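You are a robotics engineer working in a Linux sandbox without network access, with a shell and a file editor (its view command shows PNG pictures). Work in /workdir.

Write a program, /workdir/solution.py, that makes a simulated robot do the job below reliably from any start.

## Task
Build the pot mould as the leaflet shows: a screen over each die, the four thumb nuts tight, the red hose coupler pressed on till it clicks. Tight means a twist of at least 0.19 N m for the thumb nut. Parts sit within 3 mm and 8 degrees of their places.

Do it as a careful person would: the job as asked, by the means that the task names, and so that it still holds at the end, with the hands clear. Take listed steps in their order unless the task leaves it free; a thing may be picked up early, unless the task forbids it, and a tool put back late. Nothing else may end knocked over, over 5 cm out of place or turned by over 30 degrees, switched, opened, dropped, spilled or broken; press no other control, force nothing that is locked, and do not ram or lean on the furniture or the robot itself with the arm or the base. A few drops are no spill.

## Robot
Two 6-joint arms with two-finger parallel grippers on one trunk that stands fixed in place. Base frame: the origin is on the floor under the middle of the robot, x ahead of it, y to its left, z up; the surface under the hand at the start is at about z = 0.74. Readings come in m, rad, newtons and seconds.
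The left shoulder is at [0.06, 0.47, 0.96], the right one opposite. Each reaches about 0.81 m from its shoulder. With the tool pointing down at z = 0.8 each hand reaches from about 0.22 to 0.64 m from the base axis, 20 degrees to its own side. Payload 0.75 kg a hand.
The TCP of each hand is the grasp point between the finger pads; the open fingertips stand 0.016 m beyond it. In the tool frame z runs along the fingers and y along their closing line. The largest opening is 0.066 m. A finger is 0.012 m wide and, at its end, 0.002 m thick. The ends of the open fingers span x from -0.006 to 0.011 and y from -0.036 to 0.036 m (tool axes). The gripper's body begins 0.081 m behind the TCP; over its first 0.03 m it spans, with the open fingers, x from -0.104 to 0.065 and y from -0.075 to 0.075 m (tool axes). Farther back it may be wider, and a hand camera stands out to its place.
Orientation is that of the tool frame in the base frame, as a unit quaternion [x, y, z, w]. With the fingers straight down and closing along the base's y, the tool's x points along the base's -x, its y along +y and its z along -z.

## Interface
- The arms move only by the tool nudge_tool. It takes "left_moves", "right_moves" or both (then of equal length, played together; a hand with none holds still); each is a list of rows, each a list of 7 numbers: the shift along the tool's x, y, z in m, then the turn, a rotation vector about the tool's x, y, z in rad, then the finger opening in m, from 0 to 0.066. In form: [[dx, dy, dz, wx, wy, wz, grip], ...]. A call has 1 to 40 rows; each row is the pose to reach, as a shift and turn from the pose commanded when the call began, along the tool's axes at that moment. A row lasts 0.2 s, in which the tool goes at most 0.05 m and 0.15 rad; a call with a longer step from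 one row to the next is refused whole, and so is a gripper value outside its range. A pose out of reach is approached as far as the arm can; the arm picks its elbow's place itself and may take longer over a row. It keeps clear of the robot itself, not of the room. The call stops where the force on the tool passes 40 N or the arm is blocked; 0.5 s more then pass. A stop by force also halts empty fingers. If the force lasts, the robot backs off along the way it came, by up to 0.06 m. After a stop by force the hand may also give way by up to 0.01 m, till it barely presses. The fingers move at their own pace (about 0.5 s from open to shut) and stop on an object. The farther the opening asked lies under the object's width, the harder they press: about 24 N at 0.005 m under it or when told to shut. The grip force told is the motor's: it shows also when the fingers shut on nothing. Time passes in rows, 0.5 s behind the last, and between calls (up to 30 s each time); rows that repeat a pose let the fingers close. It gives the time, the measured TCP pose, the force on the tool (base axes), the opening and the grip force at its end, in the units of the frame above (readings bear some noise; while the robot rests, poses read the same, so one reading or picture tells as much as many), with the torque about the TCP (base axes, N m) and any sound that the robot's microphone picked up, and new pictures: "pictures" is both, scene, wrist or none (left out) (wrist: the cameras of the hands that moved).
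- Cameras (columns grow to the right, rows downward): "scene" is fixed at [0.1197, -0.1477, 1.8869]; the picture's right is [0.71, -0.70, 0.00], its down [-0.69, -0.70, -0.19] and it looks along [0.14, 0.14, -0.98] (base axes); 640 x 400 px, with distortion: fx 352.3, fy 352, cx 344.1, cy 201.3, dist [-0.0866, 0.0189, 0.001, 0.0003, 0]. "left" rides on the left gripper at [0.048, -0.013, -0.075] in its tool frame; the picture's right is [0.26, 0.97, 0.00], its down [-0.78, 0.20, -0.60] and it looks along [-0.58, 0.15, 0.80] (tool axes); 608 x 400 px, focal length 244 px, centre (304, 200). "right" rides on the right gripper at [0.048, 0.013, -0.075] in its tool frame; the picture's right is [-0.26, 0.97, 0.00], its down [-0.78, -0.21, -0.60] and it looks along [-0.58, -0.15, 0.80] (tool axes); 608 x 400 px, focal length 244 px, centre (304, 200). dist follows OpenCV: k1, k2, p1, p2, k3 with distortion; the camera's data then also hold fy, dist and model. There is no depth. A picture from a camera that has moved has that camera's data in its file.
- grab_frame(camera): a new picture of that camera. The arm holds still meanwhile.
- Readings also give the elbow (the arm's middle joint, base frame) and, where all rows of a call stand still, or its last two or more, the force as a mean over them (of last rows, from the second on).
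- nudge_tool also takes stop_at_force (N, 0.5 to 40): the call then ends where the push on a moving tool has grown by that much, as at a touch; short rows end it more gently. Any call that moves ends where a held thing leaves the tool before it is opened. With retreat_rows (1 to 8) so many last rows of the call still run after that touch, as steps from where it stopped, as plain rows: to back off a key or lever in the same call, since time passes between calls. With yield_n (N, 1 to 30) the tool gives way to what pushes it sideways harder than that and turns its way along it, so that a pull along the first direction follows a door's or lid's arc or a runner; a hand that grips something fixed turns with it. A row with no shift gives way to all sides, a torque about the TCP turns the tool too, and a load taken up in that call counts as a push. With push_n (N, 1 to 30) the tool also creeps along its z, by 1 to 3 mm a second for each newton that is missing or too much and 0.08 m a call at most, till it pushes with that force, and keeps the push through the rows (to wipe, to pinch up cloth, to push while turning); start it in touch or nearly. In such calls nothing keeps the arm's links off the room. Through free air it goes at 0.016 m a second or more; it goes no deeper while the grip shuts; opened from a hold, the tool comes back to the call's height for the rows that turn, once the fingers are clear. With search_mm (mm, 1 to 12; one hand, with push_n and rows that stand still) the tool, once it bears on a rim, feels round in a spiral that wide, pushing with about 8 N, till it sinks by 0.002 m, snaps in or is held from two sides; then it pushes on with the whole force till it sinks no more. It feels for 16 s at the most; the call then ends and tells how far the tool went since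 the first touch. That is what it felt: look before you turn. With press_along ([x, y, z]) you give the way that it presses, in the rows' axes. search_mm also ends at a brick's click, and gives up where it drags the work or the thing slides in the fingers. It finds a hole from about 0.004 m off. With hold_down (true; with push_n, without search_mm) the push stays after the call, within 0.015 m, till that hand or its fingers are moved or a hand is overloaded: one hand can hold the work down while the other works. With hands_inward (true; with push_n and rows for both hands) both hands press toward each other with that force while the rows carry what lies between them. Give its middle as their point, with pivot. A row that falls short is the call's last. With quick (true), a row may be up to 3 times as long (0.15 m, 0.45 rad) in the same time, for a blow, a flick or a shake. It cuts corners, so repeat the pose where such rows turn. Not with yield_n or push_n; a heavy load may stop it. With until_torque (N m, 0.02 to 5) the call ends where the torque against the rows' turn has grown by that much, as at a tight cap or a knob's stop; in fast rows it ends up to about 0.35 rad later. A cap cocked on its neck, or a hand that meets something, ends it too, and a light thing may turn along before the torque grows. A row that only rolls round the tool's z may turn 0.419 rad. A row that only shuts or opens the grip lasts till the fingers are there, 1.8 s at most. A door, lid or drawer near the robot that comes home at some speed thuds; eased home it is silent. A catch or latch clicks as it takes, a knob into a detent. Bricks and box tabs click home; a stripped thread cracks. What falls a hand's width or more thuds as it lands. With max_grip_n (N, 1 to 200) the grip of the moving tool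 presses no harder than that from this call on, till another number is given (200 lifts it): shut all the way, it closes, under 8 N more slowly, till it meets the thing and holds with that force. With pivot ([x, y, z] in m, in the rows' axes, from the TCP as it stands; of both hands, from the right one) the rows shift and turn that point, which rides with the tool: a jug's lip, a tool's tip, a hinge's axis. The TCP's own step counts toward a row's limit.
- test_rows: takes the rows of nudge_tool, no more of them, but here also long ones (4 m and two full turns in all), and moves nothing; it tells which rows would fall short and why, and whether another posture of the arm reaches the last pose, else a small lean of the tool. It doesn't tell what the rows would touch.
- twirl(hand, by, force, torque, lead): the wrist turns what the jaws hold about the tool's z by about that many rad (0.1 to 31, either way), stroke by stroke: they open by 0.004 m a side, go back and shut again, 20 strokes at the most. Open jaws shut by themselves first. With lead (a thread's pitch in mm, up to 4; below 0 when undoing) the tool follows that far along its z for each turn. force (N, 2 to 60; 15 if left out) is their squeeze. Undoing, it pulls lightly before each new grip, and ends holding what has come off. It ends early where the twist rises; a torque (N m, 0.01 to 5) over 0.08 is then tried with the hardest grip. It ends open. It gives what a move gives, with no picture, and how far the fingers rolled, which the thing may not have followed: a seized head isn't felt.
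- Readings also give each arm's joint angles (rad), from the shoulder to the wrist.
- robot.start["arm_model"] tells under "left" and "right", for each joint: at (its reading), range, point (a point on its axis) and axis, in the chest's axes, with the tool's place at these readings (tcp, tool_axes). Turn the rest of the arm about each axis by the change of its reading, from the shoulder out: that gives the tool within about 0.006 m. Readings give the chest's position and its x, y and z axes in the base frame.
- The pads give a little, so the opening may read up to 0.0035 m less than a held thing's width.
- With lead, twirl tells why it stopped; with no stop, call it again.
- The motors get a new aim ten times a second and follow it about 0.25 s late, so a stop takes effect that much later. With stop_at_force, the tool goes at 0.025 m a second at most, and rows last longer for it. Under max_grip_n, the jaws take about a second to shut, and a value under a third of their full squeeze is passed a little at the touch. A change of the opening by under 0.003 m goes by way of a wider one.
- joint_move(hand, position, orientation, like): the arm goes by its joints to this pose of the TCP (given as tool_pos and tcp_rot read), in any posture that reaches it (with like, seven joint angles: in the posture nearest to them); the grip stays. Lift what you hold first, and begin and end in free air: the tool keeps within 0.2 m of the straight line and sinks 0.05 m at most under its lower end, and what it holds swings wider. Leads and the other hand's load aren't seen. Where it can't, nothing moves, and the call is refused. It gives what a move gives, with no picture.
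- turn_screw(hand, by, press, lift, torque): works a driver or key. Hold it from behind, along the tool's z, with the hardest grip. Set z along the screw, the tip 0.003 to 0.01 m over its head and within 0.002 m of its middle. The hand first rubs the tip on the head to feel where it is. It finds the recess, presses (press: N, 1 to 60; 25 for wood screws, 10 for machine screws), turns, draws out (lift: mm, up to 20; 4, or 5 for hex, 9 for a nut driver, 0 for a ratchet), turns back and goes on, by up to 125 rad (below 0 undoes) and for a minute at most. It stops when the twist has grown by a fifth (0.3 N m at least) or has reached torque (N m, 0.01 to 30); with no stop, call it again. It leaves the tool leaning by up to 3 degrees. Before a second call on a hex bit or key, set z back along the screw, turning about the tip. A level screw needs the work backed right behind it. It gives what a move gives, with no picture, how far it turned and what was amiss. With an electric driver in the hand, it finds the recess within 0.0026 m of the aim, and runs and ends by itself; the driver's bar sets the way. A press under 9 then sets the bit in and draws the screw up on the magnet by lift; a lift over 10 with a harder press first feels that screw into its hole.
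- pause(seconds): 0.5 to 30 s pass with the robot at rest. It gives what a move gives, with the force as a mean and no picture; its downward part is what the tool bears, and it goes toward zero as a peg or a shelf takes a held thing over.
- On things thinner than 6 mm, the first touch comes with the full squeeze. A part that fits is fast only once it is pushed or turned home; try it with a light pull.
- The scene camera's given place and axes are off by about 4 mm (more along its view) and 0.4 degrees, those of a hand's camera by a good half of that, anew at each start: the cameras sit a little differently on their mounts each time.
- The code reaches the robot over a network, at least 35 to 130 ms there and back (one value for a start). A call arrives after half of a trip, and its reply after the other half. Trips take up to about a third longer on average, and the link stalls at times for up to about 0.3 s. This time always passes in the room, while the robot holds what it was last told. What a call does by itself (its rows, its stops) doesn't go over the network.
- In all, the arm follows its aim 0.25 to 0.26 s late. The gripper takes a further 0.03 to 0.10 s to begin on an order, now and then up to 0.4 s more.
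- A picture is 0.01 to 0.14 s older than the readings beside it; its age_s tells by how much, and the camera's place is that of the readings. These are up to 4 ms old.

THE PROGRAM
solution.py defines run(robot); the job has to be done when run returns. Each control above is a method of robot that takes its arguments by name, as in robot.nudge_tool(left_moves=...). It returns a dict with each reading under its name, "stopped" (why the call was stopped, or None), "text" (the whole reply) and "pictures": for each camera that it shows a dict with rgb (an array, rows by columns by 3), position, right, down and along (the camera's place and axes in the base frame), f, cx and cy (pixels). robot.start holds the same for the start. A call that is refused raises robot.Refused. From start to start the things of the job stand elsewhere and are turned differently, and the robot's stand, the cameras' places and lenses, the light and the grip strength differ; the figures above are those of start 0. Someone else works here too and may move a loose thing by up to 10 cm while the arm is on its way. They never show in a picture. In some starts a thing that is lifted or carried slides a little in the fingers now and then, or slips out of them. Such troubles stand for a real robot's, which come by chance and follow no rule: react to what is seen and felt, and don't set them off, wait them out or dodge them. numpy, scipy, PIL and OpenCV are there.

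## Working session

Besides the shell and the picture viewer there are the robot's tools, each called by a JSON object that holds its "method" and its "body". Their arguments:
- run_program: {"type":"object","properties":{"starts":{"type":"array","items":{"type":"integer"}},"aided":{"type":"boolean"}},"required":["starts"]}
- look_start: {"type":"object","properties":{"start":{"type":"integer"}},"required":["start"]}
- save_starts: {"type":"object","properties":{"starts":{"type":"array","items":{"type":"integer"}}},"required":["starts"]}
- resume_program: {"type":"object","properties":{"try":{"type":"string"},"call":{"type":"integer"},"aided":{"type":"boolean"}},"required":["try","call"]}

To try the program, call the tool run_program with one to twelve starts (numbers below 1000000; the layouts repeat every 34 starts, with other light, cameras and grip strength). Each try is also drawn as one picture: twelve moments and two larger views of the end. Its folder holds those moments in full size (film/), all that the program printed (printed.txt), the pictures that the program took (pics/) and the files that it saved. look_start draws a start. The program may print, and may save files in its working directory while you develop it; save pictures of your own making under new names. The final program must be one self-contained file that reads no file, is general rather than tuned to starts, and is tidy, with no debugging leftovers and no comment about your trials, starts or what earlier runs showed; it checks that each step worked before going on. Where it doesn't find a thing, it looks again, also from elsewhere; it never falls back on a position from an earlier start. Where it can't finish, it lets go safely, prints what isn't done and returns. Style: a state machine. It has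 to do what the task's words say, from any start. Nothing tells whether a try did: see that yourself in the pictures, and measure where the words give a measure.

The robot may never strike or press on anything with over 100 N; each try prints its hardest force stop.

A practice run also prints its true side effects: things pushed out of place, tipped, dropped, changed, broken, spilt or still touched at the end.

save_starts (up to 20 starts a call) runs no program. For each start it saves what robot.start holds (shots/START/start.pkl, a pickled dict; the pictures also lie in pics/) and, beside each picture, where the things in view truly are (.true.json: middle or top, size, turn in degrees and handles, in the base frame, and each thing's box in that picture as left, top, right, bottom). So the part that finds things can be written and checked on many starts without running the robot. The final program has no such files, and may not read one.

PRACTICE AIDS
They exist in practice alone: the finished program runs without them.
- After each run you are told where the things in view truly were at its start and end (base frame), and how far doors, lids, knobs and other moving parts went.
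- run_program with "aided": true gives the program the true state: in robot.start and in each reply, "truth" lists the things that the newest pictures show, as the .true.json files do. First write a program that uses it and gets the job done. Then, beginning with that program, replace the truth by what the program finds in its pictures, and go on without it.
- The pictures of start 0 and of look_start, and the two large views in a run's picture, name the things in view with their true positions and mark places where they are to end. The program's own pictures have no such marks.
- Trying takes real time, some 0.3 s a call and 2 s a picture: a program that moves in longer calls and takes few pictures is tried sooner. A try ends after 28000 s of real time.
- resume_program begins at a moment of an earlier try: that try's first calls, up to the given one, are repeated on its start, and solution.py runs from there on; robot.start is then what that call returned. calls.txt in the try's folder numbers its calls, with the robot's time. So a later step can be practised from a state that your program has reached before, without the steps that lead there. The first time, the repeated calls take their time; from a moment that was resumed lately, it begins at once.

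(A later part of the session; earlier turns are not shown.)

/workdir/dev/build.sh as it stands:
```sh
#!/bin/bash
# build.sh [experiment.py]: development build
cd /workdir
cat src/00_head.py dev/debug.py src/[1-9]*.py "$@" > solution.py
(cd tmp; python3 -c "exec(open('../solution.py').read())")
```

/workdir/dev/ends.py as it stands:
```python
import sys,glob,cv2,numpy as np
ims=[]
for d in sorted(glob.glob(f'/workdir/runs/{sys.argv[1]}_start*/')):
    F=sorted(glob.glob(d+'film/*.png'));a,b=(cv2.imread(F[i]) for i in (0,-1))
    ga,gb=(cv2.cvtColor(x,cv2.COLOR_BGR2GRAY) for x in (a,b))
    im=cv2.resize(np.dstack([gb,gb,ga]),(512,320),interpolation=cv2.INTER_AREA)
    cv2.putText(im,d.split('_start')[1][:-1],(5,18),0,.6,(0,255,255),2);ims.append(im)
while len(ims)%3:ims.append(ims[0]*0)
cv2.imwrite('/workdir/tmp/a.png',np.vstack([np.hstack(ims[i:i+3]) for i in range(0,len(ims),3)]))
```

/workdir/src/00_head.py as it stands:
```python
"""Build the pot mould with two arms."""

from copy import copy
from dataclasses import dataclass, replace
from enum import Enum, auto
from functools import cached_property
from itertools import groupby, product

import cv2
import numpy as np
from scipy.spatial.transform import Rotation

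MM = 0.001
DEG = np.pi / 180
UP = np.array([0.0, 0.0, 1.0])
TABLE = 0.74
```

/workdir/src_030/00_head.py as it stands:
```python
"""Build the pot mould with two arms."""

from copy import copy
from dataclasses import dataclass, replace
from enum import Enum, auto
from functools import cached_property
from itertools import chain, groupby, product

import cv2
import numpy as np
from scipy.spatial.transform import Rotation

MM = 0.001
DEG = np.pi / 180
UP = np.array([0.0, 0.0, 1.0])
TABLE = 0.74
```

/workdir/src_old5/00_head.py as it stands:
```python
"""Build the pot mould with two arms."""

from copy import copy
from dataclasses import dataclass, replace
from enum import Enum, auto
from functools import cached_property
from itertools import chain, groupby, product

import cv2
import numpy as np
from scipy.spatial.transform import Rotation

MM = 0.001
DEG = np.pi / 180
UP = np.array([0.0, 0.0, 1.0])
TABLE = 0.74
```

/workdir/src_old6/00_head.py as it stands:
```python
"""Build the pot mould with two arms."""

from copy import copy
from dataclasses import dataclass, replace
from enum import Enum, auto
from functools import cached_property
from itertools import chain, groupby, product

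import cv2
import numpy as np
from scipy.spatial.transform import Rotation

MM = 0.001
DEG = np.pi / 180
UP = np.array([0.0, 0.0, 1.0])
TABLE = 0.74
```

```bash
cd /workdir && for r in 028 029 039 040; do for d in runs/${r}_start*; do echo -n "$(basename $d): "; cat $d/printed.txt | sed 's/: /:/' | cut -c1-60 | sort | uniq -c | awk '{$1=$1};1' | tr '\n' ';' | cut -c1-330; echo; done; done; cat dev/t_plan.py | head -50
```

```text
028_start203: 1 The mould is built.;1 grasp, round screen:it is not as it seemed from above;

028_start204: 1 The mould is built.;1 grasp, square screen:it is not as it seemed from above;

028_start212: 1 The mould is built.;1 grasp, round die:the left arm fell short: stopped in row 7 (;2 grasp, square die:the left arm fell short: stopped in row 7;

028_start213: 1 The mould is built.;1 grasp, thumb nut:it is not as it seemed from above;

028_start214: 1 The mould is built.;

028_start215: 1 The mould is built.;

028_start216: 1 The mould is built.;1 carry, round screen:it has slipped in the fingers or out of;1 carry, round screen:the right arm fell short: stopped in row;1 screw, thumb nut:the fingers did not close on it;

028_start217: 1 The mould is built.;1 carry, round screen:it has slipped in the fingers or out of;1 grasp, round die:it is not as it seemed from above;1 grasp, round die:the left arm fell short: stopped in row 7 (;

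028_start218: 1 The mould is built.;

028_start219: 1 The mould is built.;

028_start220: 1 The mould is built.;1 grasp, round die:it is not as it seemed from above;1 grasp, square screen:the right arm fell short: stopped in ro;

028_start221: 1 The mould is built.;1 carry, round die:it has slipped in the fingers or out of the;1 carry, square die:the left arm fell short: stopped in row 1;1 grasp, round die:it is not as it seemed from above;1 insert, round screen:it does not go down to its seat;

029_start222: 1 The mould is built.;1 grasp, round die:the right arm fell short: stopped in row 7;1 grasp, round-hole bar:the left arm fell short: stopped in ro;1 grasp, square screen:the left arm fell short: stopped in row;

029_start223: 1 Not done:round-hole bar, square-hole bar, thumb nut, thumb n;1 carry, square die:the left arm fell short: stopped in row 1;1 grasp, round-hole bar:it is not as it seemed from above;2 locate, round-hole bar:it is not where it was;9 verify, round-hole bar:it does not sit right;

029_start224: 1 The mould is built.;1 grasp, round die:it is not as it seemed from above;

029_start225: 1 The mould is built.;1 grasp, round die:it is not as it seemed from above;1 grasp, round-hole bar:it is not as it seemed from above;

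029_start226: 1 The mould is built.;

029_start227: 1 The mould is built.;1 locate, round die:it is not where it was;

029_start228: 1 The mould is built.;

029_start229: 1 The mould is built.;1 grasp, hose coupler:the right arm fell short: stopped in row;1 grasp, round screen:it is not as it seemed from above;1 insert, square die:it does not go down to its seat;

029_start230: 1 The mould is built.;

029_start231: 1 The mould is built.;

029_start232: 1 The mould is built.;1 insert, round screen:it does not go down to its seat;1 screw, thumb nut:the fingers did not close on it;

029_start233: 1 The mould is built.;1 grasp, square die:it is not as it seemed from above;1 insert, square die:it does not go in;

039_start1001: 1 The mould is built.;

039_start1018: 1 The mould is built.;1 grasp, round die:it is not as it seemed from above;1 grasp, square screen:the right arm fell short: stopped in ro;

039_start1039: 1 The mould is built.;1 grasp, square screen:the fingers did not close on it;1 locate, square screen:it is not where it was;

039_start1044: 1 The mould is built.;

039_start1052: 1 The mould is built.;1 tighten, thumb nut:the right arm fell short: stopped in row;

039_start1058: 1 The mould is built.;1 grasp, square screen:the right arm fell short: stopped in ro;

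039_start1059: 1 The mould is built.;1 grasp, round die:the left arm fell short: stopped in row 7 (;

039_start1067: 1 The mould is built.;1 grasp, round die:it is not as it seemed from above;

039_start1070: 1 The mould is built.;1 carry, square die:the left arm fell short: stopped in row 14;1 grasp, round-hole bar:the left arm fell short: stopped in ro;

039_start1080: 1 The mould is built.;1 carry, square die:the left arm fell short: stopped in row 10;1 grasp, square die:it is not as it seemed from above;1 grasp, square die:the right arm fell short: stopped in row 7;1 screw, thumb nut:it is not seen on its stud;1 verify, thumb nut:it does not sit right;

039_start1093: 1 The mould is built.;1 grasp, square screen:it is not as it seemed from above;

039_start1098: 1 The mould is built.;

040_start244: 1 The mould is built.;

040_start245: 1 The mould is built.;

040_start246: 1 Not done:square die, round screen, round screen, round scree;1 grasp, square die:it is not as it seemed from above;8 make_room, square die:no hand gets at it;

040_start247: 1 The mould is built.;

040_start249: 1 The mould is built.;

040_start250: 1 The mould is built.;

040_start252: 1 The mould is built.;

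040_start255: 1 The mould is built.;1 grasp, round screen:it is not as it seemed from above;

040_start258: 1 The mould is built.;1 carry, square die:it has slipped in the fingers or out of th;1 carry, square screen:the right arm fell short: stopped in ro;

040_start259: 1 The mould is built.;1 carry, round die:the left arm fell short: stopped in row 9 (;1 grasp, round-hole bar:it is not as it seemed from above;1 grasp, round-hole bar:the left arm fell short: stopped in ro;1 grasp, square die:the left arm fell short: stopped in row 7;

040_start261: 1 The mould is built.;1 grasp, round die:it is not as it seemed from above;1 grasp, round die:the left arm fell short: stopped in row 7 (;

040_start263: 1 The mould is built.;1 grasp, round die:it is not as it seemed from above;1 grasp, square screen:the right arm fell short: stopped in ro;

import pickle,sys,time,glob,os
os.chdir('/workdir/tmp')
for f in ['../src/00_head.py','../dev/debug.py']+sorted(glob.glob('../src/[1-8]*.py')):exec(open(f).read())
L=pickle.load(open('layouts.pkl','rb'))
class R:pass
def world(n):
    r=R();r.start=pickle.load(open(f'../shots/{n}/start.pkl','rb'));w=World(r)
    w.plate=w.add(Sighting(BASE,L[n][0],1))
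    for name,x,y,yaw in L[n][1]:
        k=[k for k in KINDS if k.name==name.replace(' clamp','').replace('red ','')]
        if k:w.add(Sighting(k[0],pose((x,y,TABLE),rot_z(yaw*DEG)),1))
        else:print('?',name)
    w.leaflet=find_leaflet(Picture(r.start['pictures']['scene']),w.plate.frame);w.mark_table();return w
if __name__=='__main__':
  for n in map(int,sys.argv[1:]):
    w=world(n);out=[];t0=time.time()
    for step in leaflet_steps():
        while step:
            slot=max(step,key=lambda s:min(norm(w.seat(s)[:3,3]-a.shoulder) for a in w.arms))
            c=[t for t in w.loose() if t.kind is slot.kind]
            if not c:
                t=w.add(Sighting(slot.kind,pose(),1));s=Planner(w,t).spare_slots(slot.kind,w.arms,w.plate.place,1);t.frame=w.seat(s[0]);c=[t];out.append('?')
            p=cheapest(Planner(w,t).plan(slot,True) for t in c)
            if p.arm is None:out.append('%s:NONE'%slot.kind.name);t=c[0];p.slot=slot;p.thing=t
            else:
                pi=apply(p.grip.tool,PINCH)*1e3
                if p.cost-2.5*p.slot.spare>2.5 or slot.kind.family=='bar':out.append('%s%s:%s%.1f/t%.0f%s'%('RELAY-' if p.slot.spare else '',slot.kind.name[0]+slot.kind.family,p.arm.side[0],p.cost,hand_angles(p.grip.tool)[1]/DEG,'/o%.0f/w%.0f'%(abs(pi[1]),p.grip.width*1e3) if slot.kind.family in('bar','coupler') else ''))
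            p.thing.frame=w.seat(p.slot)
            if not p.slot.spare:p.thing.slot=slot;step.remove(slot)
    print(n,w.plate.place[:2],'%.0fs'%(time.time()-t0),*out,flush=True)
```

```bash
cd /workdir && python3 dev/clean.py && wc solution.py && grep -n "log(\|trace(\|checkpoint\|truth\|_Counted\|open(" solution.py | head
```

```text
2429 lines
  2429  14142 118865 solution.py
377:        logs = cv2.GaussianBlur(np.log(self.rgb.astype(np.float32) + 25), (0, 0), 0.8)
```

{"method": "run_program", "body": {"starts": [248,251,253,254,256,260,262,264,265,266,300,301]}}

```text
start 248: the program ran to its end; ended at 2317 s after 1580 calls; force stops 0; side effects: none; picture: runs/041_start248/film.png
truly, at the start (base frame, m): round die middle [0.434, 0.286, 0.757], turned 72.0 degrees; round screen middle [0.496, -0.136, 0.758], turned 24.0 degrees; round die middle [0.36, 0.276, 0.757], turned 55.0 degrees; round screen middle [0.629, -0.133, 0.758], turned 97.0 degrees; round die middle [0.577, 0.293, 0.757], turned 40.0 degrees; round screen middle [0.48, -0.443, 0.758], turned 115.0 degrees; round-hole clamp bar middle [0.672, 0.262, 0.745], turned 92.0 degrees; square die middle [0.6, 0.207, 0.757], turned -133.0 degrees; square screen middle [0.423, -0.058, 0.758], turned -2.0 degrees; square die middle [0.493, 0.378, 0.757], turned -145.0 degrees; square screen middle [0.388, -0.155, 0.758], turned -94.0 degrees; square die middle [0.506, 0.454, 0.757], turned 115.0 degrees; square screen middle [0.573, -0.258, 0.758], turned -51.0 degrees; square-hole clamp bar middle [0.752, -0.305, 0.745], turned 136.0 degrees; thumb nut middle [0.431, 0.103, 0.754], turned -89.0 degrees; thumb nut middle [0.516, 0.252, 0.754], turned -108.0 degrees
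truly, at the end (base frame, m): round screen middle [0.577, -0.03, 0.79], turned -6.0 degrees; round screen middle [0.577, 0.03, 0.79], turned 82.0 degrees; round screen middle [0.577, 0.091, 0.79], turned -151.0 degrees; round-hole clamp bar middle [0.578, 0.031, 0.779], turned -90.0 degrees; square screen middle [0.513, -0.03, 0.79], turned -90.0 degrees; square screen middle [0.513, 0.09, 0.79], turned -90.0 degrees; square screen middle [0.513, 0.029, 0.79], turned 90.0 degrees; square-hole clamp bar middle [0.514, 0.03, 0.779], turned 90.0 degrees; thumb nut middle [0.577, 0.146, 0.798], turned -91.0 degrees; thumb nut middle [0.513, -0.086, 0.797], turned 34.0 degrees; thumb nut middle [0.577, -0.086, 0.798], turned 135.0 degrees; thumb nut middle [0.513, 0.146, 0.798], turned 48.0 degrees; hose coupler middle [0.639, 0.03, 0.787], turned 68.0 degrees
The mould is built.

start 251: the program ran to its end; ended at 2101 s after 1393 calls; force stops 0; side effects: none; picture: runs/041_start251/film.png
truly, at the start (base frame, m): round die middle [0.557, 0.288, 0.757], turned 143.0 degrees; round screen middle [0.618, -0.009, 0.758], turned 150.0 degrees; round die middle [0.464, 0.483, 0.757], turned -178.0 degrees; round screen middle [0.411, -0.448, 0.758], turned -38.0 degrees; round die middle [0.515, 0.544, 0.757], turned 26.0 degrees; round screen middle [0.465, -0.175, 0.758], turned 97.0 degrees; round-hole clamp bar middle [0.347, 0.349, 0.745], turned 90.0 degrees; square die middle [0.326, 0.161, 0.757], turned -160.0 degrees; square screen middle [0.363, 0.012, 0.758], turned -72.0 degrees; square die middle [0.534, 0.359, 0.757], turned -42.0 degrees; square screen middle [0.395, -0.334, 0.758], turned -51.0 degrees; square die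 middle [0.345, 0.534, 0.757], turned 15.0 degrees; square screen middle [0.304, -0.241, 0.758], turned -138.0 degrees; square-hole clamp bar middle [0.661, -0.193, 0.745], turned 50.0 degrees; thumb nut middle [0.632, 0.09, 0.754], turned 79.0 degrees; thumb nut middle [0.386, 0.141, 0.754], turned 13.0 degrees
truly, at the end (base frame, m): round screen middle [0.527, 0.08, 0.79], turned 165.0 degrees; round screen middle [0.527, 0.14, 0.79], turned -23.0 degrees; round screen middle [0.527, 0.02, 0.79], turned 52.0 degrees; round-hole clamp bar middle [0.528, 0.081, 0.779], turned 90.0 degrees; square screen middle [0.464, 0.02, 0.79], turned -90.0 degrees; square screen middle [0.463, 0.079, 0.79], turned 90.0 degrees; square screen middle [0.463, 0.14, 0.79], turned -90.0 degrees; square-hole clamp bar middle [0.464, 0.079, 0.779], turned 90.0 degrees; thumb nut middle [0.527, 0.196, 0.798], turned 140.0 degrees; thumb nut middle [0.463, 0.196, 0.798], turned 41.0 degrees; thumb nut middle [0.463, -0.036, 0.798], turned -89.0 degrees; thumb nut middle [0.527, -0.036, 0.798], turned 174.0 degrees; hose coupler middle [0.589, 0.08, 0.787], turned 95.0 degrees
The mould is built.

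start 253: the program ran to its end; ended at 2036 s after 1303 calls; force stops 0; side effects: none; picture: runs/041_start253/film.png
truly, at the start (base frame, m): round die middle [0.402, 0.447, 0.757], turned 86.0 degrees; round screen middle [0.286, -0.518, 0.758], turned -90.0 degrees; round die middle [0.281, -0.041, 0.757], turned 22.0 degrees; round screen middle [0.606, -0.224, 0.758], turned -106.0 degrees; round die middle [0.341, 0.349, 0.757], turned 88.0 degrees; round screen middle [0.293, -0.207, 0.758], turned -126.0 degrees; round-hole clamp bar middle [0.515, 0.287, 0.745], turned 13.0 degrees; square die middle [0.576, 0.061, 0.757], turned -110.0 degrees; square screen middle [0.279, -0.339, 0.758], turned -112.0 degrees; square die middle [0.388, 0.185, 0.757], turned -150.0 degrees; square screen middle [0.368, -0.601, 0.758], turned -61.0 degrees; square die middle [0.323, 0.21, 0.757], turned -128.0 degrees; square screen middle [0.628, -0.322, 0.758], turned -116.0 degrees; square-hole clamp bar middle [0.465, -0.434, 0.745], turned -83.0 degrees; thumb nut middle [0.378, 0.103, 0.754], turned -40.0 degrees; thumb nut middle [0.329, -0.13, 0.754], turned 113.0 degrees
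truly, at the end (base frame, m): round screen middle [0.476, -0.13, 0.79], turned 44.0 degrees; round screen middle [0.477, -0.01, 0.79], turned -91.0 degrees; round screen middle [0.478, -0.069, 0.79], turned -155.0 degrees; round-hole clamp bar middle [0.477, -0.07, 0.779], turned -90.0 degrees; square screen middle [0.412, -0.13, 0.79], turned -90.0 degrees; square screen middle [0.412, -0.07, 0.79], turned 90.0 degrees; square screen middle [0.413, -0.01, 0.79], turned 0.0 degrees; square-hole clamp bar middle [0.412, -0.07, 0.779], turned 90.0 degrees; thumb nut middle [0.413, -0.186, 0.798], turned -32.0 degrees; thumb nut middle [0.477, -0.186, 0.798], turned 162.0 degrees; thumb nut middle [0.413, 0.046, 0.798], turned 78.0 degrees; thumb nut middle [0.477, 0.046, 0.798], turned 103.0 degrees; hose coupler middle [0.539, -0.07, 0.787], turned 130.0 degrees
grasp, square die: it is not as it seemed from above
The mould is built.

start 254: the program ran to its end; ended at 2382 s after 1628 calls; force stops 0; side effects: none; picture: runs/041_start254/film.png
truly, at the start (base frame, m): round die middle [0.453, 0.081, 0.757], turned -172.0 degrees; round screen middle [0.52, -0.171, 0.758], turned -38.0 degrees; round die middle [0.4, 0.345, 0.757], turned 64.0 degrees; round screen middle [0.491, -0.475, 0.758], turned -95.0 degrees; round die middle [0.587, 0.263, 0.757], turned -51.0 degrees; round screen middle [0.37, -0.093, 0.758], turned -139.0 degrees; round-hole clamp bar middle [0.589, 0.443, 0.745], turned -90.0 degrees; square die middle [0.366, 0.505, 0.757], turned 63.0 degrees; square screen middle [0.629, -0.16, 0.758], turned 155.0 degrees; square die middle [0.369, 0.426, 0.757], turned 121.0 degrees; square screen middle [0.401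, -0.234, 0.758], turned 44.0 degrees; square die middle [0.504, 0.371, 0.757], turned -32.0 degrees; square screen middle [0.553, -0.298, 0.758], turned -109.0 degrees; square-hole clamp bar middle [0.735, -0.331, 0.745], turned 141.0 degrees; thumb nut middle [0.673, 0.256, 0.754], turned -164.0 degrees; thumb nut middle [0.665, 0.189, 0.754], turned -179.0 degrees
truly, at the end (base frame, m): round screen middle [0.578, -0.03, 0.79], turned -67.0 degrees; round screen middle [0.577, 0.09, 0.79], turned -80.0 degrees; round screen middle [0.577, 0.03, 0.79], turned -94.0 degrees; round-hole clamp bar middle [0.578, 0.031, 0.779], turned -90.0 degrees; square screen middle [0.513, 0.03, 0.79], turned 180.0 degrees; square screen middle [0.513, 0.091, 0.79], turned 90.0 degrees; square screen middle [0.513, -0.03, 0.79], turned 180.0 degrees; square-hole clamp bar middle [0.514, 0.031, 0.779], turned 90.0 degrees; thumb nut middle [0.513, -0.086, 0.798], turned 95.0 degrees; thumb nut middle [0.513, 0.146, 0.798], turned -100.0 degrees; thumb nut middle [0.577, -0.086, 0.798], turned -130.0 degrees; thumb nut middle [0.577, 0.146, 0.798], turned 153.0 degrees; hose coupler middle [0.639, 0.03, 0.788], turned -160.0 degrees
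grasp, thumb nut: it is not as it seemed from above
The mould is built.

start 256: the program ran to its end; ended at 2215 s after 1494 calls; force stops 0; side effects: none; picture: runs/041_start256/film.png
truly, at the start (base frame, m): round die middle [0.376, 0.091, 0.757], turned 78.0 degrees; round screen middle [0.521, -0.184, 0.758], turned -62.0 degrees; round die middle [0.438, 0.486, 0.757], turned 155.0 degrees; round screen middle [0.488, -0.339, 0.758], turned -147.0 degrees; round die middle [0.358, 0.456, 0.757], turned -119.0 degrees; round screen middle [0.599, -0.475, 0.758], turned 32.0 degrees; round-hole clamp bar middle [0.624, 0.373, 0.745], turned 52.0 degrees; square die middle [0.484, 0.22, 0.757], turned -2.0 degrees; square screen middle [0.419, -0.039, 0.758], turned -85.0 degrees; square die middle [0.409, 0.37, 0.757], turned -159.0 degrees; square screen middle [0.4, -0.256, 0.758], turned -81.0 degrees; square die middle [0.402, 0.155, 0.757], turned -76.0 degrees; square screen middle [0.368, -0.405, 0.758], turned 16.0 degrees; square-hole clamp bar middle [0.612, -0.276, 0.745], turned -96.0 degrees; thumb nut middle [0.692, 0.117, 0.754], turned -143.0 degrees; thumb nut middle [0.435, 0.285, 0.754], turned -48.0 degrees
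truly, at the end (base frame, m): round screen middle [0.578, -0.029, 0.79], turned -2.0 degrees; round screen middle [0.576, 0.09, 0.79], turned 180.0 degrees; round screen middle [0.577, 0.03, 0.79], turned 122.0 degrees; round-hole clamp bar middle [0.578, 0.03, 0.779], turned -90.0 degrees; square screen middle [0.513, 0.03, 0.79], turned -90.0 degrees; square screen middle [0.513, -0.031, 0.79], turned -180.0 degrees; square screen middle [0.513, 0.09, 0.79], turned 0.0 degrees; square-hole clamp bar middle [0.514, 0.03, 0.779], turned -90.0 degrees; thumb nut middle [0.513, -0.086, 0.798], turned 106.0 degrees; thumb nut middle [0.513, 0.146, 0.798], turned -88.0 degrees; thumb nut middle [0.577, -0.086, 0.798], turned -120.0 degrees; thumb nut middle [0.577, 0.146, 0.798], turned -12.0 degrees; hose coupler middle [0.639, 0.03, 0.787], turned 133.0 degrees
The mould is built.

start 260: the program ran to its end; ended at 2167 s after 1499 calls; force stops 0; side effects: none; picture: runs/041_start260/film.png
truly, at the start (base frame, m): round die middle [0.387, 0.239, 0.757], turned -178.0 degrees; round screen middle [0.596, -0.086, 0.758], turned 172.0 degrees; round die middle [0.337, 0.415, 0.757], turned -65.0 degrees; round screen middle [0.371, -0.057, 0.758], turned 51.0 degrees; round die middle [0.377, 0.513, 0.757], turned 32.0 degrees; round screen middle [0.323, -0.232, 0.758], turned -85.0 degrees; round-hole clamp bar middle [0.535, 0.405, 0.745], turned -90.0 degrees; square die middle [0.481, 0.579, 0.757], turned 138.0 degrees; square screen middle [0.49, -0.421, 0.758], turned -107.0 degrees; square die middle [0.391, 0.348, 0.757], turned 143.0 degrees; square screen middle [0.377, -0.403, 0.758], turned 110.0 degrees; square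 die middle [0.667, 0.23, 0.757], turned -57.0 degrees; square screen middle [0.467, -0.181, 0.758], turned -4.0 degrees; square-hole clamp bar middle [0.629, -0.296, 0.745], turned -68.0 degrees; thumb nut middle [0.47, 0.243, 0.754], turned -61.0 degrees; thumb nut middle [0.434, 0.408, 0.754], turned -155.0 degrees
truly, at the end (base frame, m): round screen middle [0.528, 0.079, 0.79], turned 156.0 degrees; round screen middle [0.528, 0.019, 0.79], turned 70.0 degrees; round screen middle [0.527, 0.14, 0.79], turned 31.0 degrees; round-hole clamp bar middle [0.528, 0.079, 0.779], turned -90.0 degrees; square screen middle [0.463, 0.08, 0.79], turned -90.0 degrees; square screen middle [0.463, 0.14, 0.79], turned -90.0 degrees; square screen middle [0.464, 0.02, 0.79], turned 0.0 degrees; square-hole clamp bar middle [0.464, 0.079, 0.779], turned -90.0 degrees; thumb nut middle [0.463, -0.036, 0.798], turned -134.0 degrees; thumb nut middle [0.527, 0.196, 0.798], turned -153.0 degrees; thumb nut middle [0.463, 0.196, 0.798], turned 29.0 degrees; thumb nut middle [0.527, -0.036, 0.798], turned -39.0 degrees; hose coupler middle [0.589, 0.08, 0.787], turned -174.0 degrees
grasp, square screen: the fingers did not close on it
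locate, square screen: it is not where it was
The mould is built.

start 262: the program ran to its end; ended at 2136 s after 1458 calls; force stops 0; side effects: none; picture: runs/041_start262/film.png
truly, at the start (base frame, m): round die middle [0.657, 0.132, 0.757], turned 87.0 degrees; round screen middle [0.335, -0.358, 0.758], turned -176.0 degrees; round die middle [0.342, 0.144, 0.757], turned 1.0 degrees; round screen middle [0.647, -0.471, 0.758], turned 103.0 degrees; round die middle [0.419, 0.346, 0.757], turned 70.0 degrees; round screen middle [0.332, -0.681, 0.758], turned 6.0 degrees; round-hole clamp bar middle [0.525, 0.152, 0.745], turned -94.0 degrees; square die middle [0.347, 0.282, 0.757], turned -102.0 degrees; square screen middle [0.442, -0.392, 0.758], turned 39.0 degrees; square die middle [0.36, -0.017, 0.757], turned -69.0 degrees; square screen middle [0.416, -0.635, 0.758], turned 130.0 degrees; square die middle [0.386, -0.289, 0.757], turned 54.0 degrees; square screen middle [0.341, -0.518, 0.758], turned -148.0 degrees; square-hole clamp bar middle [0.535, -0.495, 0.745], turned -90.0 degrees; thumb nut middle [0.36, 0.2, 0.754], turned 104.0 degrees; thumb nut middle [0.411, -0.19, 0.754], turned -166.0 degrees
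truly, at the end (base frame, m): round screen middle [0.528, -0.23, 0.79], turned 170.0 degrees; round screen middle [0.527, -0.11, 0.79], turned 148.0 degrees; round screen middle [0.527, -0.17, 0.79], turned 111.0 degrees; round-hole clamp bar middle [0.528, -0.171, 0.779], turned -90.0 degrees; square screen middle [0.463, -0.11, 0.79], turned 90.0 degrees; square screen middle [0.463, -0.17, 0.79], turned 90.0 degrees; square screen middle [0.462, -0.23, 0.79], turned 180.0 degrees; square-hole clamp bar middle [0.463, -0.171, 0.779], turned 90.0 degrees; thumb nut middle [0.463, -0.286, 0.798], turned 143.0 degrees; thumb nut middle [0.527, -0.286, 0.798], turned 154.0 degrees; thumb nut middle [0.463, -0.054, 0.798], turned 60.0 degrees; thumb nut middle [0.527, -0.054, 0.798], turned 106.0 degrees; hose coupler middle [0.589, -0.17, 0.787], turned 95.0 degrees
grasp, square die: the right arm fell short: stopped in row 7 (right hand): the held thing left the tool; the commanded pose is now the measured one
The mould is built.

start 264: the program ran to its end; ended at 2388 s after 1603 calls; force stops 0; side effects: none; picture: runs/041_start264/film.png
truly, at the start (base frame, m): round die middle [0.626, 0.191, 0.757], turned 12.0 degrees; round screen middle [0.569, -0.482, 0.758], turned -177.0 degrees; round die middle [0.453, 0.071, 0.757], turned 155.0 degrees; round screen middle [0.329, -0.452, 0.758], turned -52.0 degrees; round die middle [0.366, 0.352, 0.757], turned -102.0 degrees; round screen middle [0.462, -0.514, 0.758], turned -156.0 degrees; round-hole clamp bar middle [0.549, 0.153, 0.745], turned 87.0 degrees; square die middle [0.334, 0.207, 0.757], turned -40.0 degrees; square screen middle [0.322, -0.578, 0.758], turned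 169.0 degrees; square die middle [0.429, 0.297, 0.757], turned -5.0 degrees; square screen middle [0.351, -0.287, 0.758], turned -68.0 degrees; square die middle [0.421, 0.238, 0.757], turned 67.0 degrees; square screen middle [0.456, -0.648, 0.758], turned -87.0 degrees; square-hole clamp bar middle [0.67, -0.484, 0.745], turned 103.0 degrees; thumb nut middle [0.293, 0.049, 0.754], turned -111.0 degrees; thumb nut middle [0.355, -0.063, 0.754], turned 169.0 degrees
truly, at the end (base frame, m): round screen middle [0.527, -0.06, 0.79], turned -133.0 degrees; round screen middle [0.527, -0.18, 0.79], turned -25.0 degrees; round screen middle [0.527, -0.12, 0.79], turned -36.0 degrees; round-hole clamp bar middle [0.528, -0.119, 0.779], turned 90.0 degrees; square screen middle [0.463, -0.12, 0.79], turned -90.0 degrees; square screen middle [0.463, -0.06, 0.79], turned 0.0 degrees; square screen middle [0.463, -0.18, 0.79], turned 90.0 degrees; square-hole clamp bar middle [0.464, -0.12, 0.779], turned -90.0 degrees; thumb nut middle [0.527, -0.004, 0.798], turned 137.0 degrees; thumb nut middle [0.463, -0.004, 0.798], turned -172.0 degrees; thumb nut middle [0.527, -0.236, 0.798], turned -70.0 degrees; thumb nut middle [0.463, -0.236, 0.798], turned -112.0 degrees; hose coupler middle [0.589, -0.12, 0.787], turned 64.0 degrees
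carry, square die: the left arm fell short: stopped in row 12 (left hand): the held thing left the tool; the commanded pose is now the measured one
grasp, square screen: the right arm fell short: stopped in row 7 (right hand): the held thing left the tool; the commanded pose is now the measured one
The mould is built.

start 265: the program ran to its end; ended at 2191 s after 1455 calls; force stops 0; side effects: none; picture: runs/041_start265/film.png
truly, at the start (base frame, m): round die middle [0.38, 0.43, 0.757], turned -1.0 degrees; round screen middle [0.399, -0.197, 0.758], turned 85.0 degrees; round die middle [0.315, 0.501, 0.757], turned 8.0 degrees; round screen middle [0.327, -0.132, 0.758], turned -8.0 degrees; round die middle [0.33, 0.351, 0.757], turned -67.0 degrees; round screen middle [0.62, -0.026, 0.758], turned -109.0 degrees; round-hole clamp bar middle [0.564, 0.512, 0.745], turned 60.0 degrees; square die middle [0.455, 0.687, 0.757], turned 48.0 degrees; square screen middle [0.329, -0.328, 0.758], turned 72.0 degrees; square die middle [0.422, 0.542, 0.757], turned 174.0 degrees; square screen middle [0.609, 0.057, 0.758], turned -113.0 degrees; square die middle [0.368, 0.2, 0.757], turned 114.0 degrees; square screen middle [0.461, -0.346, 0.758], turned -8.0 degrees; square-hole clamp bar middle [0.637, -0.225, 0.745], turned 26.0 degrees; thumb nut middle [0.371, 0.27, 0.754], turned 170.0 degrees; thumb nut middle [0.304, 0.171, 0.754], turned -45.0 degrees
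truly, at the end (base frame, m): round screen middle [0.527, 0.18, 0.79], turned -170.0 degrees; round screen middle [0.527, 0.12, 0.79], turned 25.0 degrees; round screen middle [0.528, 0.239, 0.79], turned -138.0 degrees; round-hole clamp bar middle [0.528, 0.179, 0.779], turned -90.0 degrees; square screen middle [0.463, 0.239, 0.79], turned -180.0 degrees; square screen middle [0.463, 0.12, 0.79], turned -90.0 degrees; square screen middle [0.464, 0.179, 0.79], turned 0.0 degrees; square-hole clamp bar middle [0.464, 0.18, 0.779], turned 90.0 degrees; thumb nut middle [0.463, 0.296, 0.798], turned -166.0 degrees; thumb nut middle [0.527, 0.296, 0.798], turned 79.0 degrees; thumb nut middle [0.527, 0.064, 0.798], turned -55.0 degrees; thumb nut middle [0.463, 0.064, 0.798], turned 47.0 degrees; hose coupler middle [0.589, 0.18, 0.787], turned -12.0 degrees
insert, round screen: it does not go down to its seat
The mould is built.

start 266: the program ran to its end; ended at 1977 s after 1378 calls; force stops 0; side effects: none; picture: runs/041_start266/film.png
truly, at the start (base frame, m): round die middle [0.348, 0.15, 0.757], turned -16.0 degrees; round screen middle [0.461, -0.157, 0.758], turned 180.0 degrees; round die middle [0.345, 0.372, 0.757], turned 143.0 degrees; round screen middle [0.43, -0.309, 0.758], turned -117.0 degrees; round die middle [0.389, 0.498, 0.757], turned -31.0 degrees; round screen middle [0.613, -0.195, 0.758], turned 81.0 degrees; round-hole clamp bar middle [0.535, 0.405, 0.745], turned -90.0 degrees; square die middle [0.38, 0.221, 0.757], turned -80.0 degrees; square screen middle [0.373, -0.108, 0.758], turned -9.0 degrees; square die middle [0.413, 0.276, 0.757], turned -172.0 degrees; square screen middle [0.326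, -0.243, 0.758], turned -105.0 degrees; square die middle [0.326, 0.078, 0.757], turned -130.0 degrees; square screen middle [0.417, -0.393, 0.758], turned -160.0 degrees; square-hole clamp bar middle [0.535, -0.245, 0.745], turned -90.0 degrees; thumb nut middle [0.417, 0.334, 0.754], turned -6.0 degrees; thumb nut middle [0.598, 0.353, 0.754], turned -166.0 degrees
truly, at the end (base frame, m): round screen middle [0.528, 0.08, 0.79], turned -105.0 degrees; round screen middle [0.527, 0.14, 0.79], turned -12.0 degrees; round screen middle [0.527, 0.02, 0.79], turned 127.0 degrees; round-hole clamp bar middle [0.528, 0.081, 0.779], turned -90.0 degrees; square screen middle [0.463, 0.021, 0.79], turned 0.0 degrees; square screen middle [0.464, 0.14, 0.79], turned 180.0 degrees; square screen middle [0.464, 0.08, 0.79], turned 0.0 degrees; square-hole clamp bar middle [0.464, 0.08, 0.779], turned -90.0 degrees; thumb nut middle [0.463, 0.196, 0.798], turned 127.0 degrees; thumb nut middle [0.527, 0.196, 0.798], turned -100.0 degrees; thumb nut middle [0.463, -0.036, 0.798], turned -132.0 degrees; thumb nut middle [0.527, -0.036, 0.798], turned 35.0 degrees; hose coupler middle [0.589, 0.08, 0.787], turned -137.0 degrees
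grasp, thumb nut: it is not as it seemed from above
The mould is built.

start 300: the program ran to its end; ended at 1990 s after 1375 calls; force stops 0; side effects: none; picture: runs/041_start300/film.png
truly, at the start (base frame, m): round die middle [0.348, 0.15, 0.757], turned -16.0 degrees; round screen middle [0.461, -0.157, 0.758], turned 180.0 degrees; round die middle [0.345, 0.372, 0.757], turned 143.0 degrees; round screen middle [0.43, -0.309, 0.758], turned -117.0 degrees; round die middle [0.389, 0.498, 0.757], turned -31.0 degrees; round screen middle [0.613, -0.195, 0.758], turned 81.0 degrees; round-hole clamp bar middle [0.535, 0.405, 0.745], turned -90.0 degrees; square die middle [0.38, 0.221, 0.757], turned -80.0 degrees; square screen middle [0.373, -0.108, 0.758], turned -9.0 degrees; square die middle [0.413, 0.276, 0.757], turned -172.0 degrees; square screen middle [0.326, -0.243, 0.758], turned -105.0 degrees; square die middle [0.326, 0.078, 0.757], turned -130.0 degrees; square screen middle [0.417, -0.393, 0.758], turned -160.0 degrees; square-hole clamp bar middle [0.535, -0.245, 0.745], turned -90.0 degrees; thumb nut middle [0.417, 0.334, 0.754], turned -6.0 degrees; thumb nut middle [0.598, 0.353, 0.754], turned -166.0 degrees
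truly, at the end (base frame, m): round screen middle [0.528, 0.081, 0.79], turned -107.0 degrees; round screen middle [0.527, 0.14, 0.79], turned -42.0 degrees; round screen middle [0.528, 0.02, 0.79], turned 126.0 degrees; round-hole clamp bar middle [0.528, 0.08, 0.779], turned -90.0 degrees; square screen middle [0.464, 0.02, 0.79], turned 0.0 degrees; square screen middle [0.463, 0.14, 0.79], turned -90.0 degrees; square screen middle [0.464, 0.081, 0.79], turned 0.0 degrees; square-hole clamp bar middle [0.464, 0.08, 0.779], turned -90.0 degrees; thumb nut middle [0.463, 0.196, 0.798], turned 127.0 degrees; thumb nut middle [0.527, 0.196, 0.798], turned -116.0 degrees; thumb nut middle [0.463, -0.036, 0.798], turned -122.0 degrees; thumb nut middle [0.527, -0.036, 0.798], turned 79.0 degrees; hose coupler middle [0.589, 0.08, 0.787], turned -122.0 degrees
The mould is built.

start 301: the program ran to its end; ended at 2153 s after 1386 calls; force stops 0; side effects: none; picture: runs/041_start301/film.png
truly, at the start (base frame, m): round die middle [0.615, 0.276, 0.757], turned 162.0 degrees; round screen middle [0.375, 0.038, 0.758], turned 32.0 degrees; round die middle [0.309, 0.684, 0.757], turned -101.0 degrees; round screen middle [0.428, -0.067, 0.758], turned -25.0 degrees; round die middle [0.338, 0.386, 0.757], turned 3.0 degrees; round screen middle [0.437, -0.163, 0.758], turned 111.0 degrees; round-hole clamp bar middle [0.636, 0.624, 0.745], turned 60.0 degrees; square die middle [0.316, 0.487, 0.757], turned 127.0 degrees; square screen middle [0.56, -0.016, 0.758], turned 19.0 degrees; square die middle [0.425, 0.584, 0.757], turned -21.0 degrees; square screen middle [0.355, -0.147, 0.758], turned 5.0 degrees; square die middle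 [0.586, 0.433, 0.757], turned -160.0 degrees; square screen middle [0.425, -0.359, 0.758], turned -33.0 degrees; square-hole clamp bar middle [0.641, -0.218, 0.745], turned -63.0 degrees; thumb nut middle [0.527, 0.389, 0.754], turned -65.0 degrees; thumb nut middle [0.333, 0.191, 0.754], turned 155.0 degrees
truly, at the end (base frame, m): round screen middle [0.527, 0.12, 0.79], turned 38.0 degrees; round screen middle [0.526, 0.18, 0.79], turned -26.0 degrees; round screen middle [0.527, 0.241, 0.79], turned 124.0 degrees; round-hole clamp bar middle [0.527, 0.181, 0.779], turned -90.0 degrees; square screen middle [0.463, 0.18, 0.79], turned -1.0 degrees; square screen middle [0.464, 0.119, 0.79], turned 89.0 degrees; square screen middle [0.463, 0.24, 0.79], turned 0.0 degrees; square-hole clamp bar middle [0.464, 0.18, 0.779], turned -90.0 degrees; thumb nut middle [0.527, 0.064, 0.798], turned -71.0 degrees; thumb nut middle [0.527, 0.296, 0.798], turned -98.0 degrees; thumb nut middle [0.463, 0.296, 0.798], turned 87.0 degrees; thumb nut middle [0.463, 0.064, 0.798], turned -99.0 degrees; hose coupler middle [0.589, 0.18, 0.787], turned -146.0 degrees
grasp, round die: it is not as it seemed from above
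The mould is built.
```

```bash
cd /workdir && cp solution.py dev/good_041.py && rm -rf src_041 && cp -r src src_041 && OMP_NUM_THREADS=1 python3 dev/ends.py 041
```

```text
(no output)
```

View /workdir/tmp/a.png

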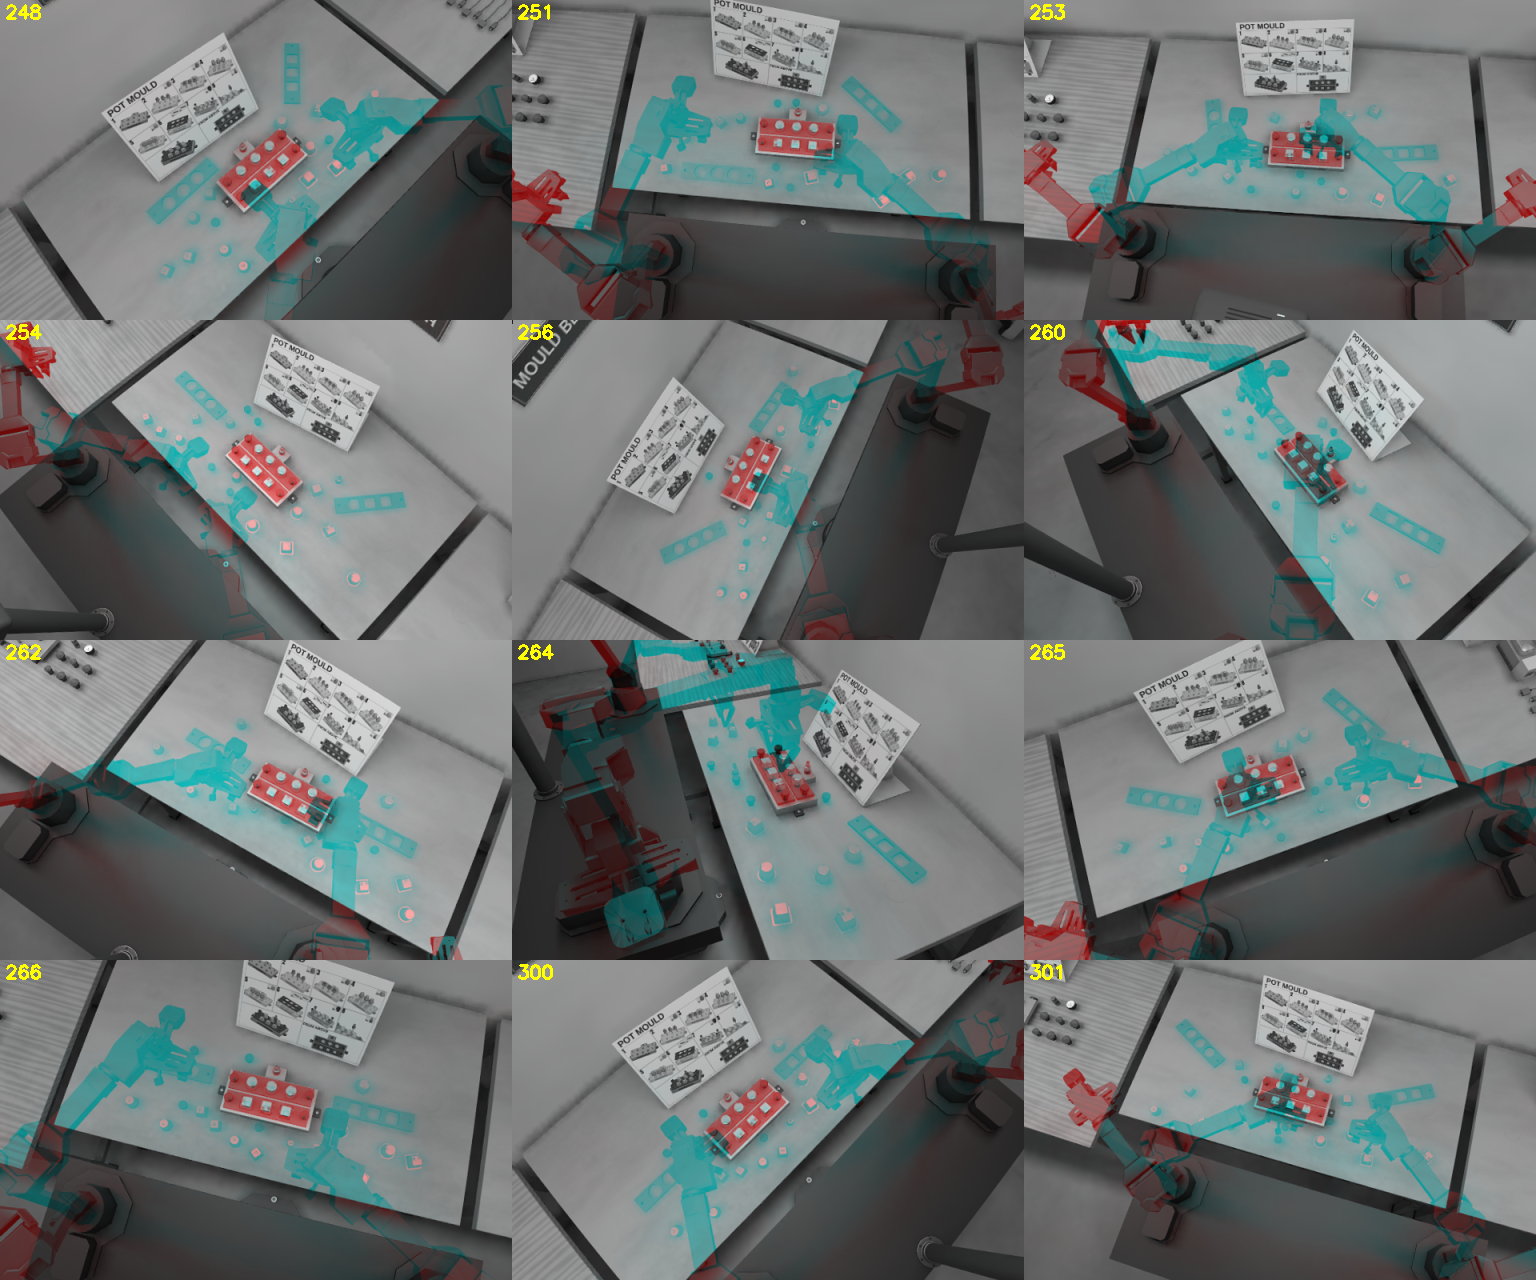

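```bash
cd /workdir && dev/build.sh && wc -l solution.py
```

```text
2537 solution.py
```

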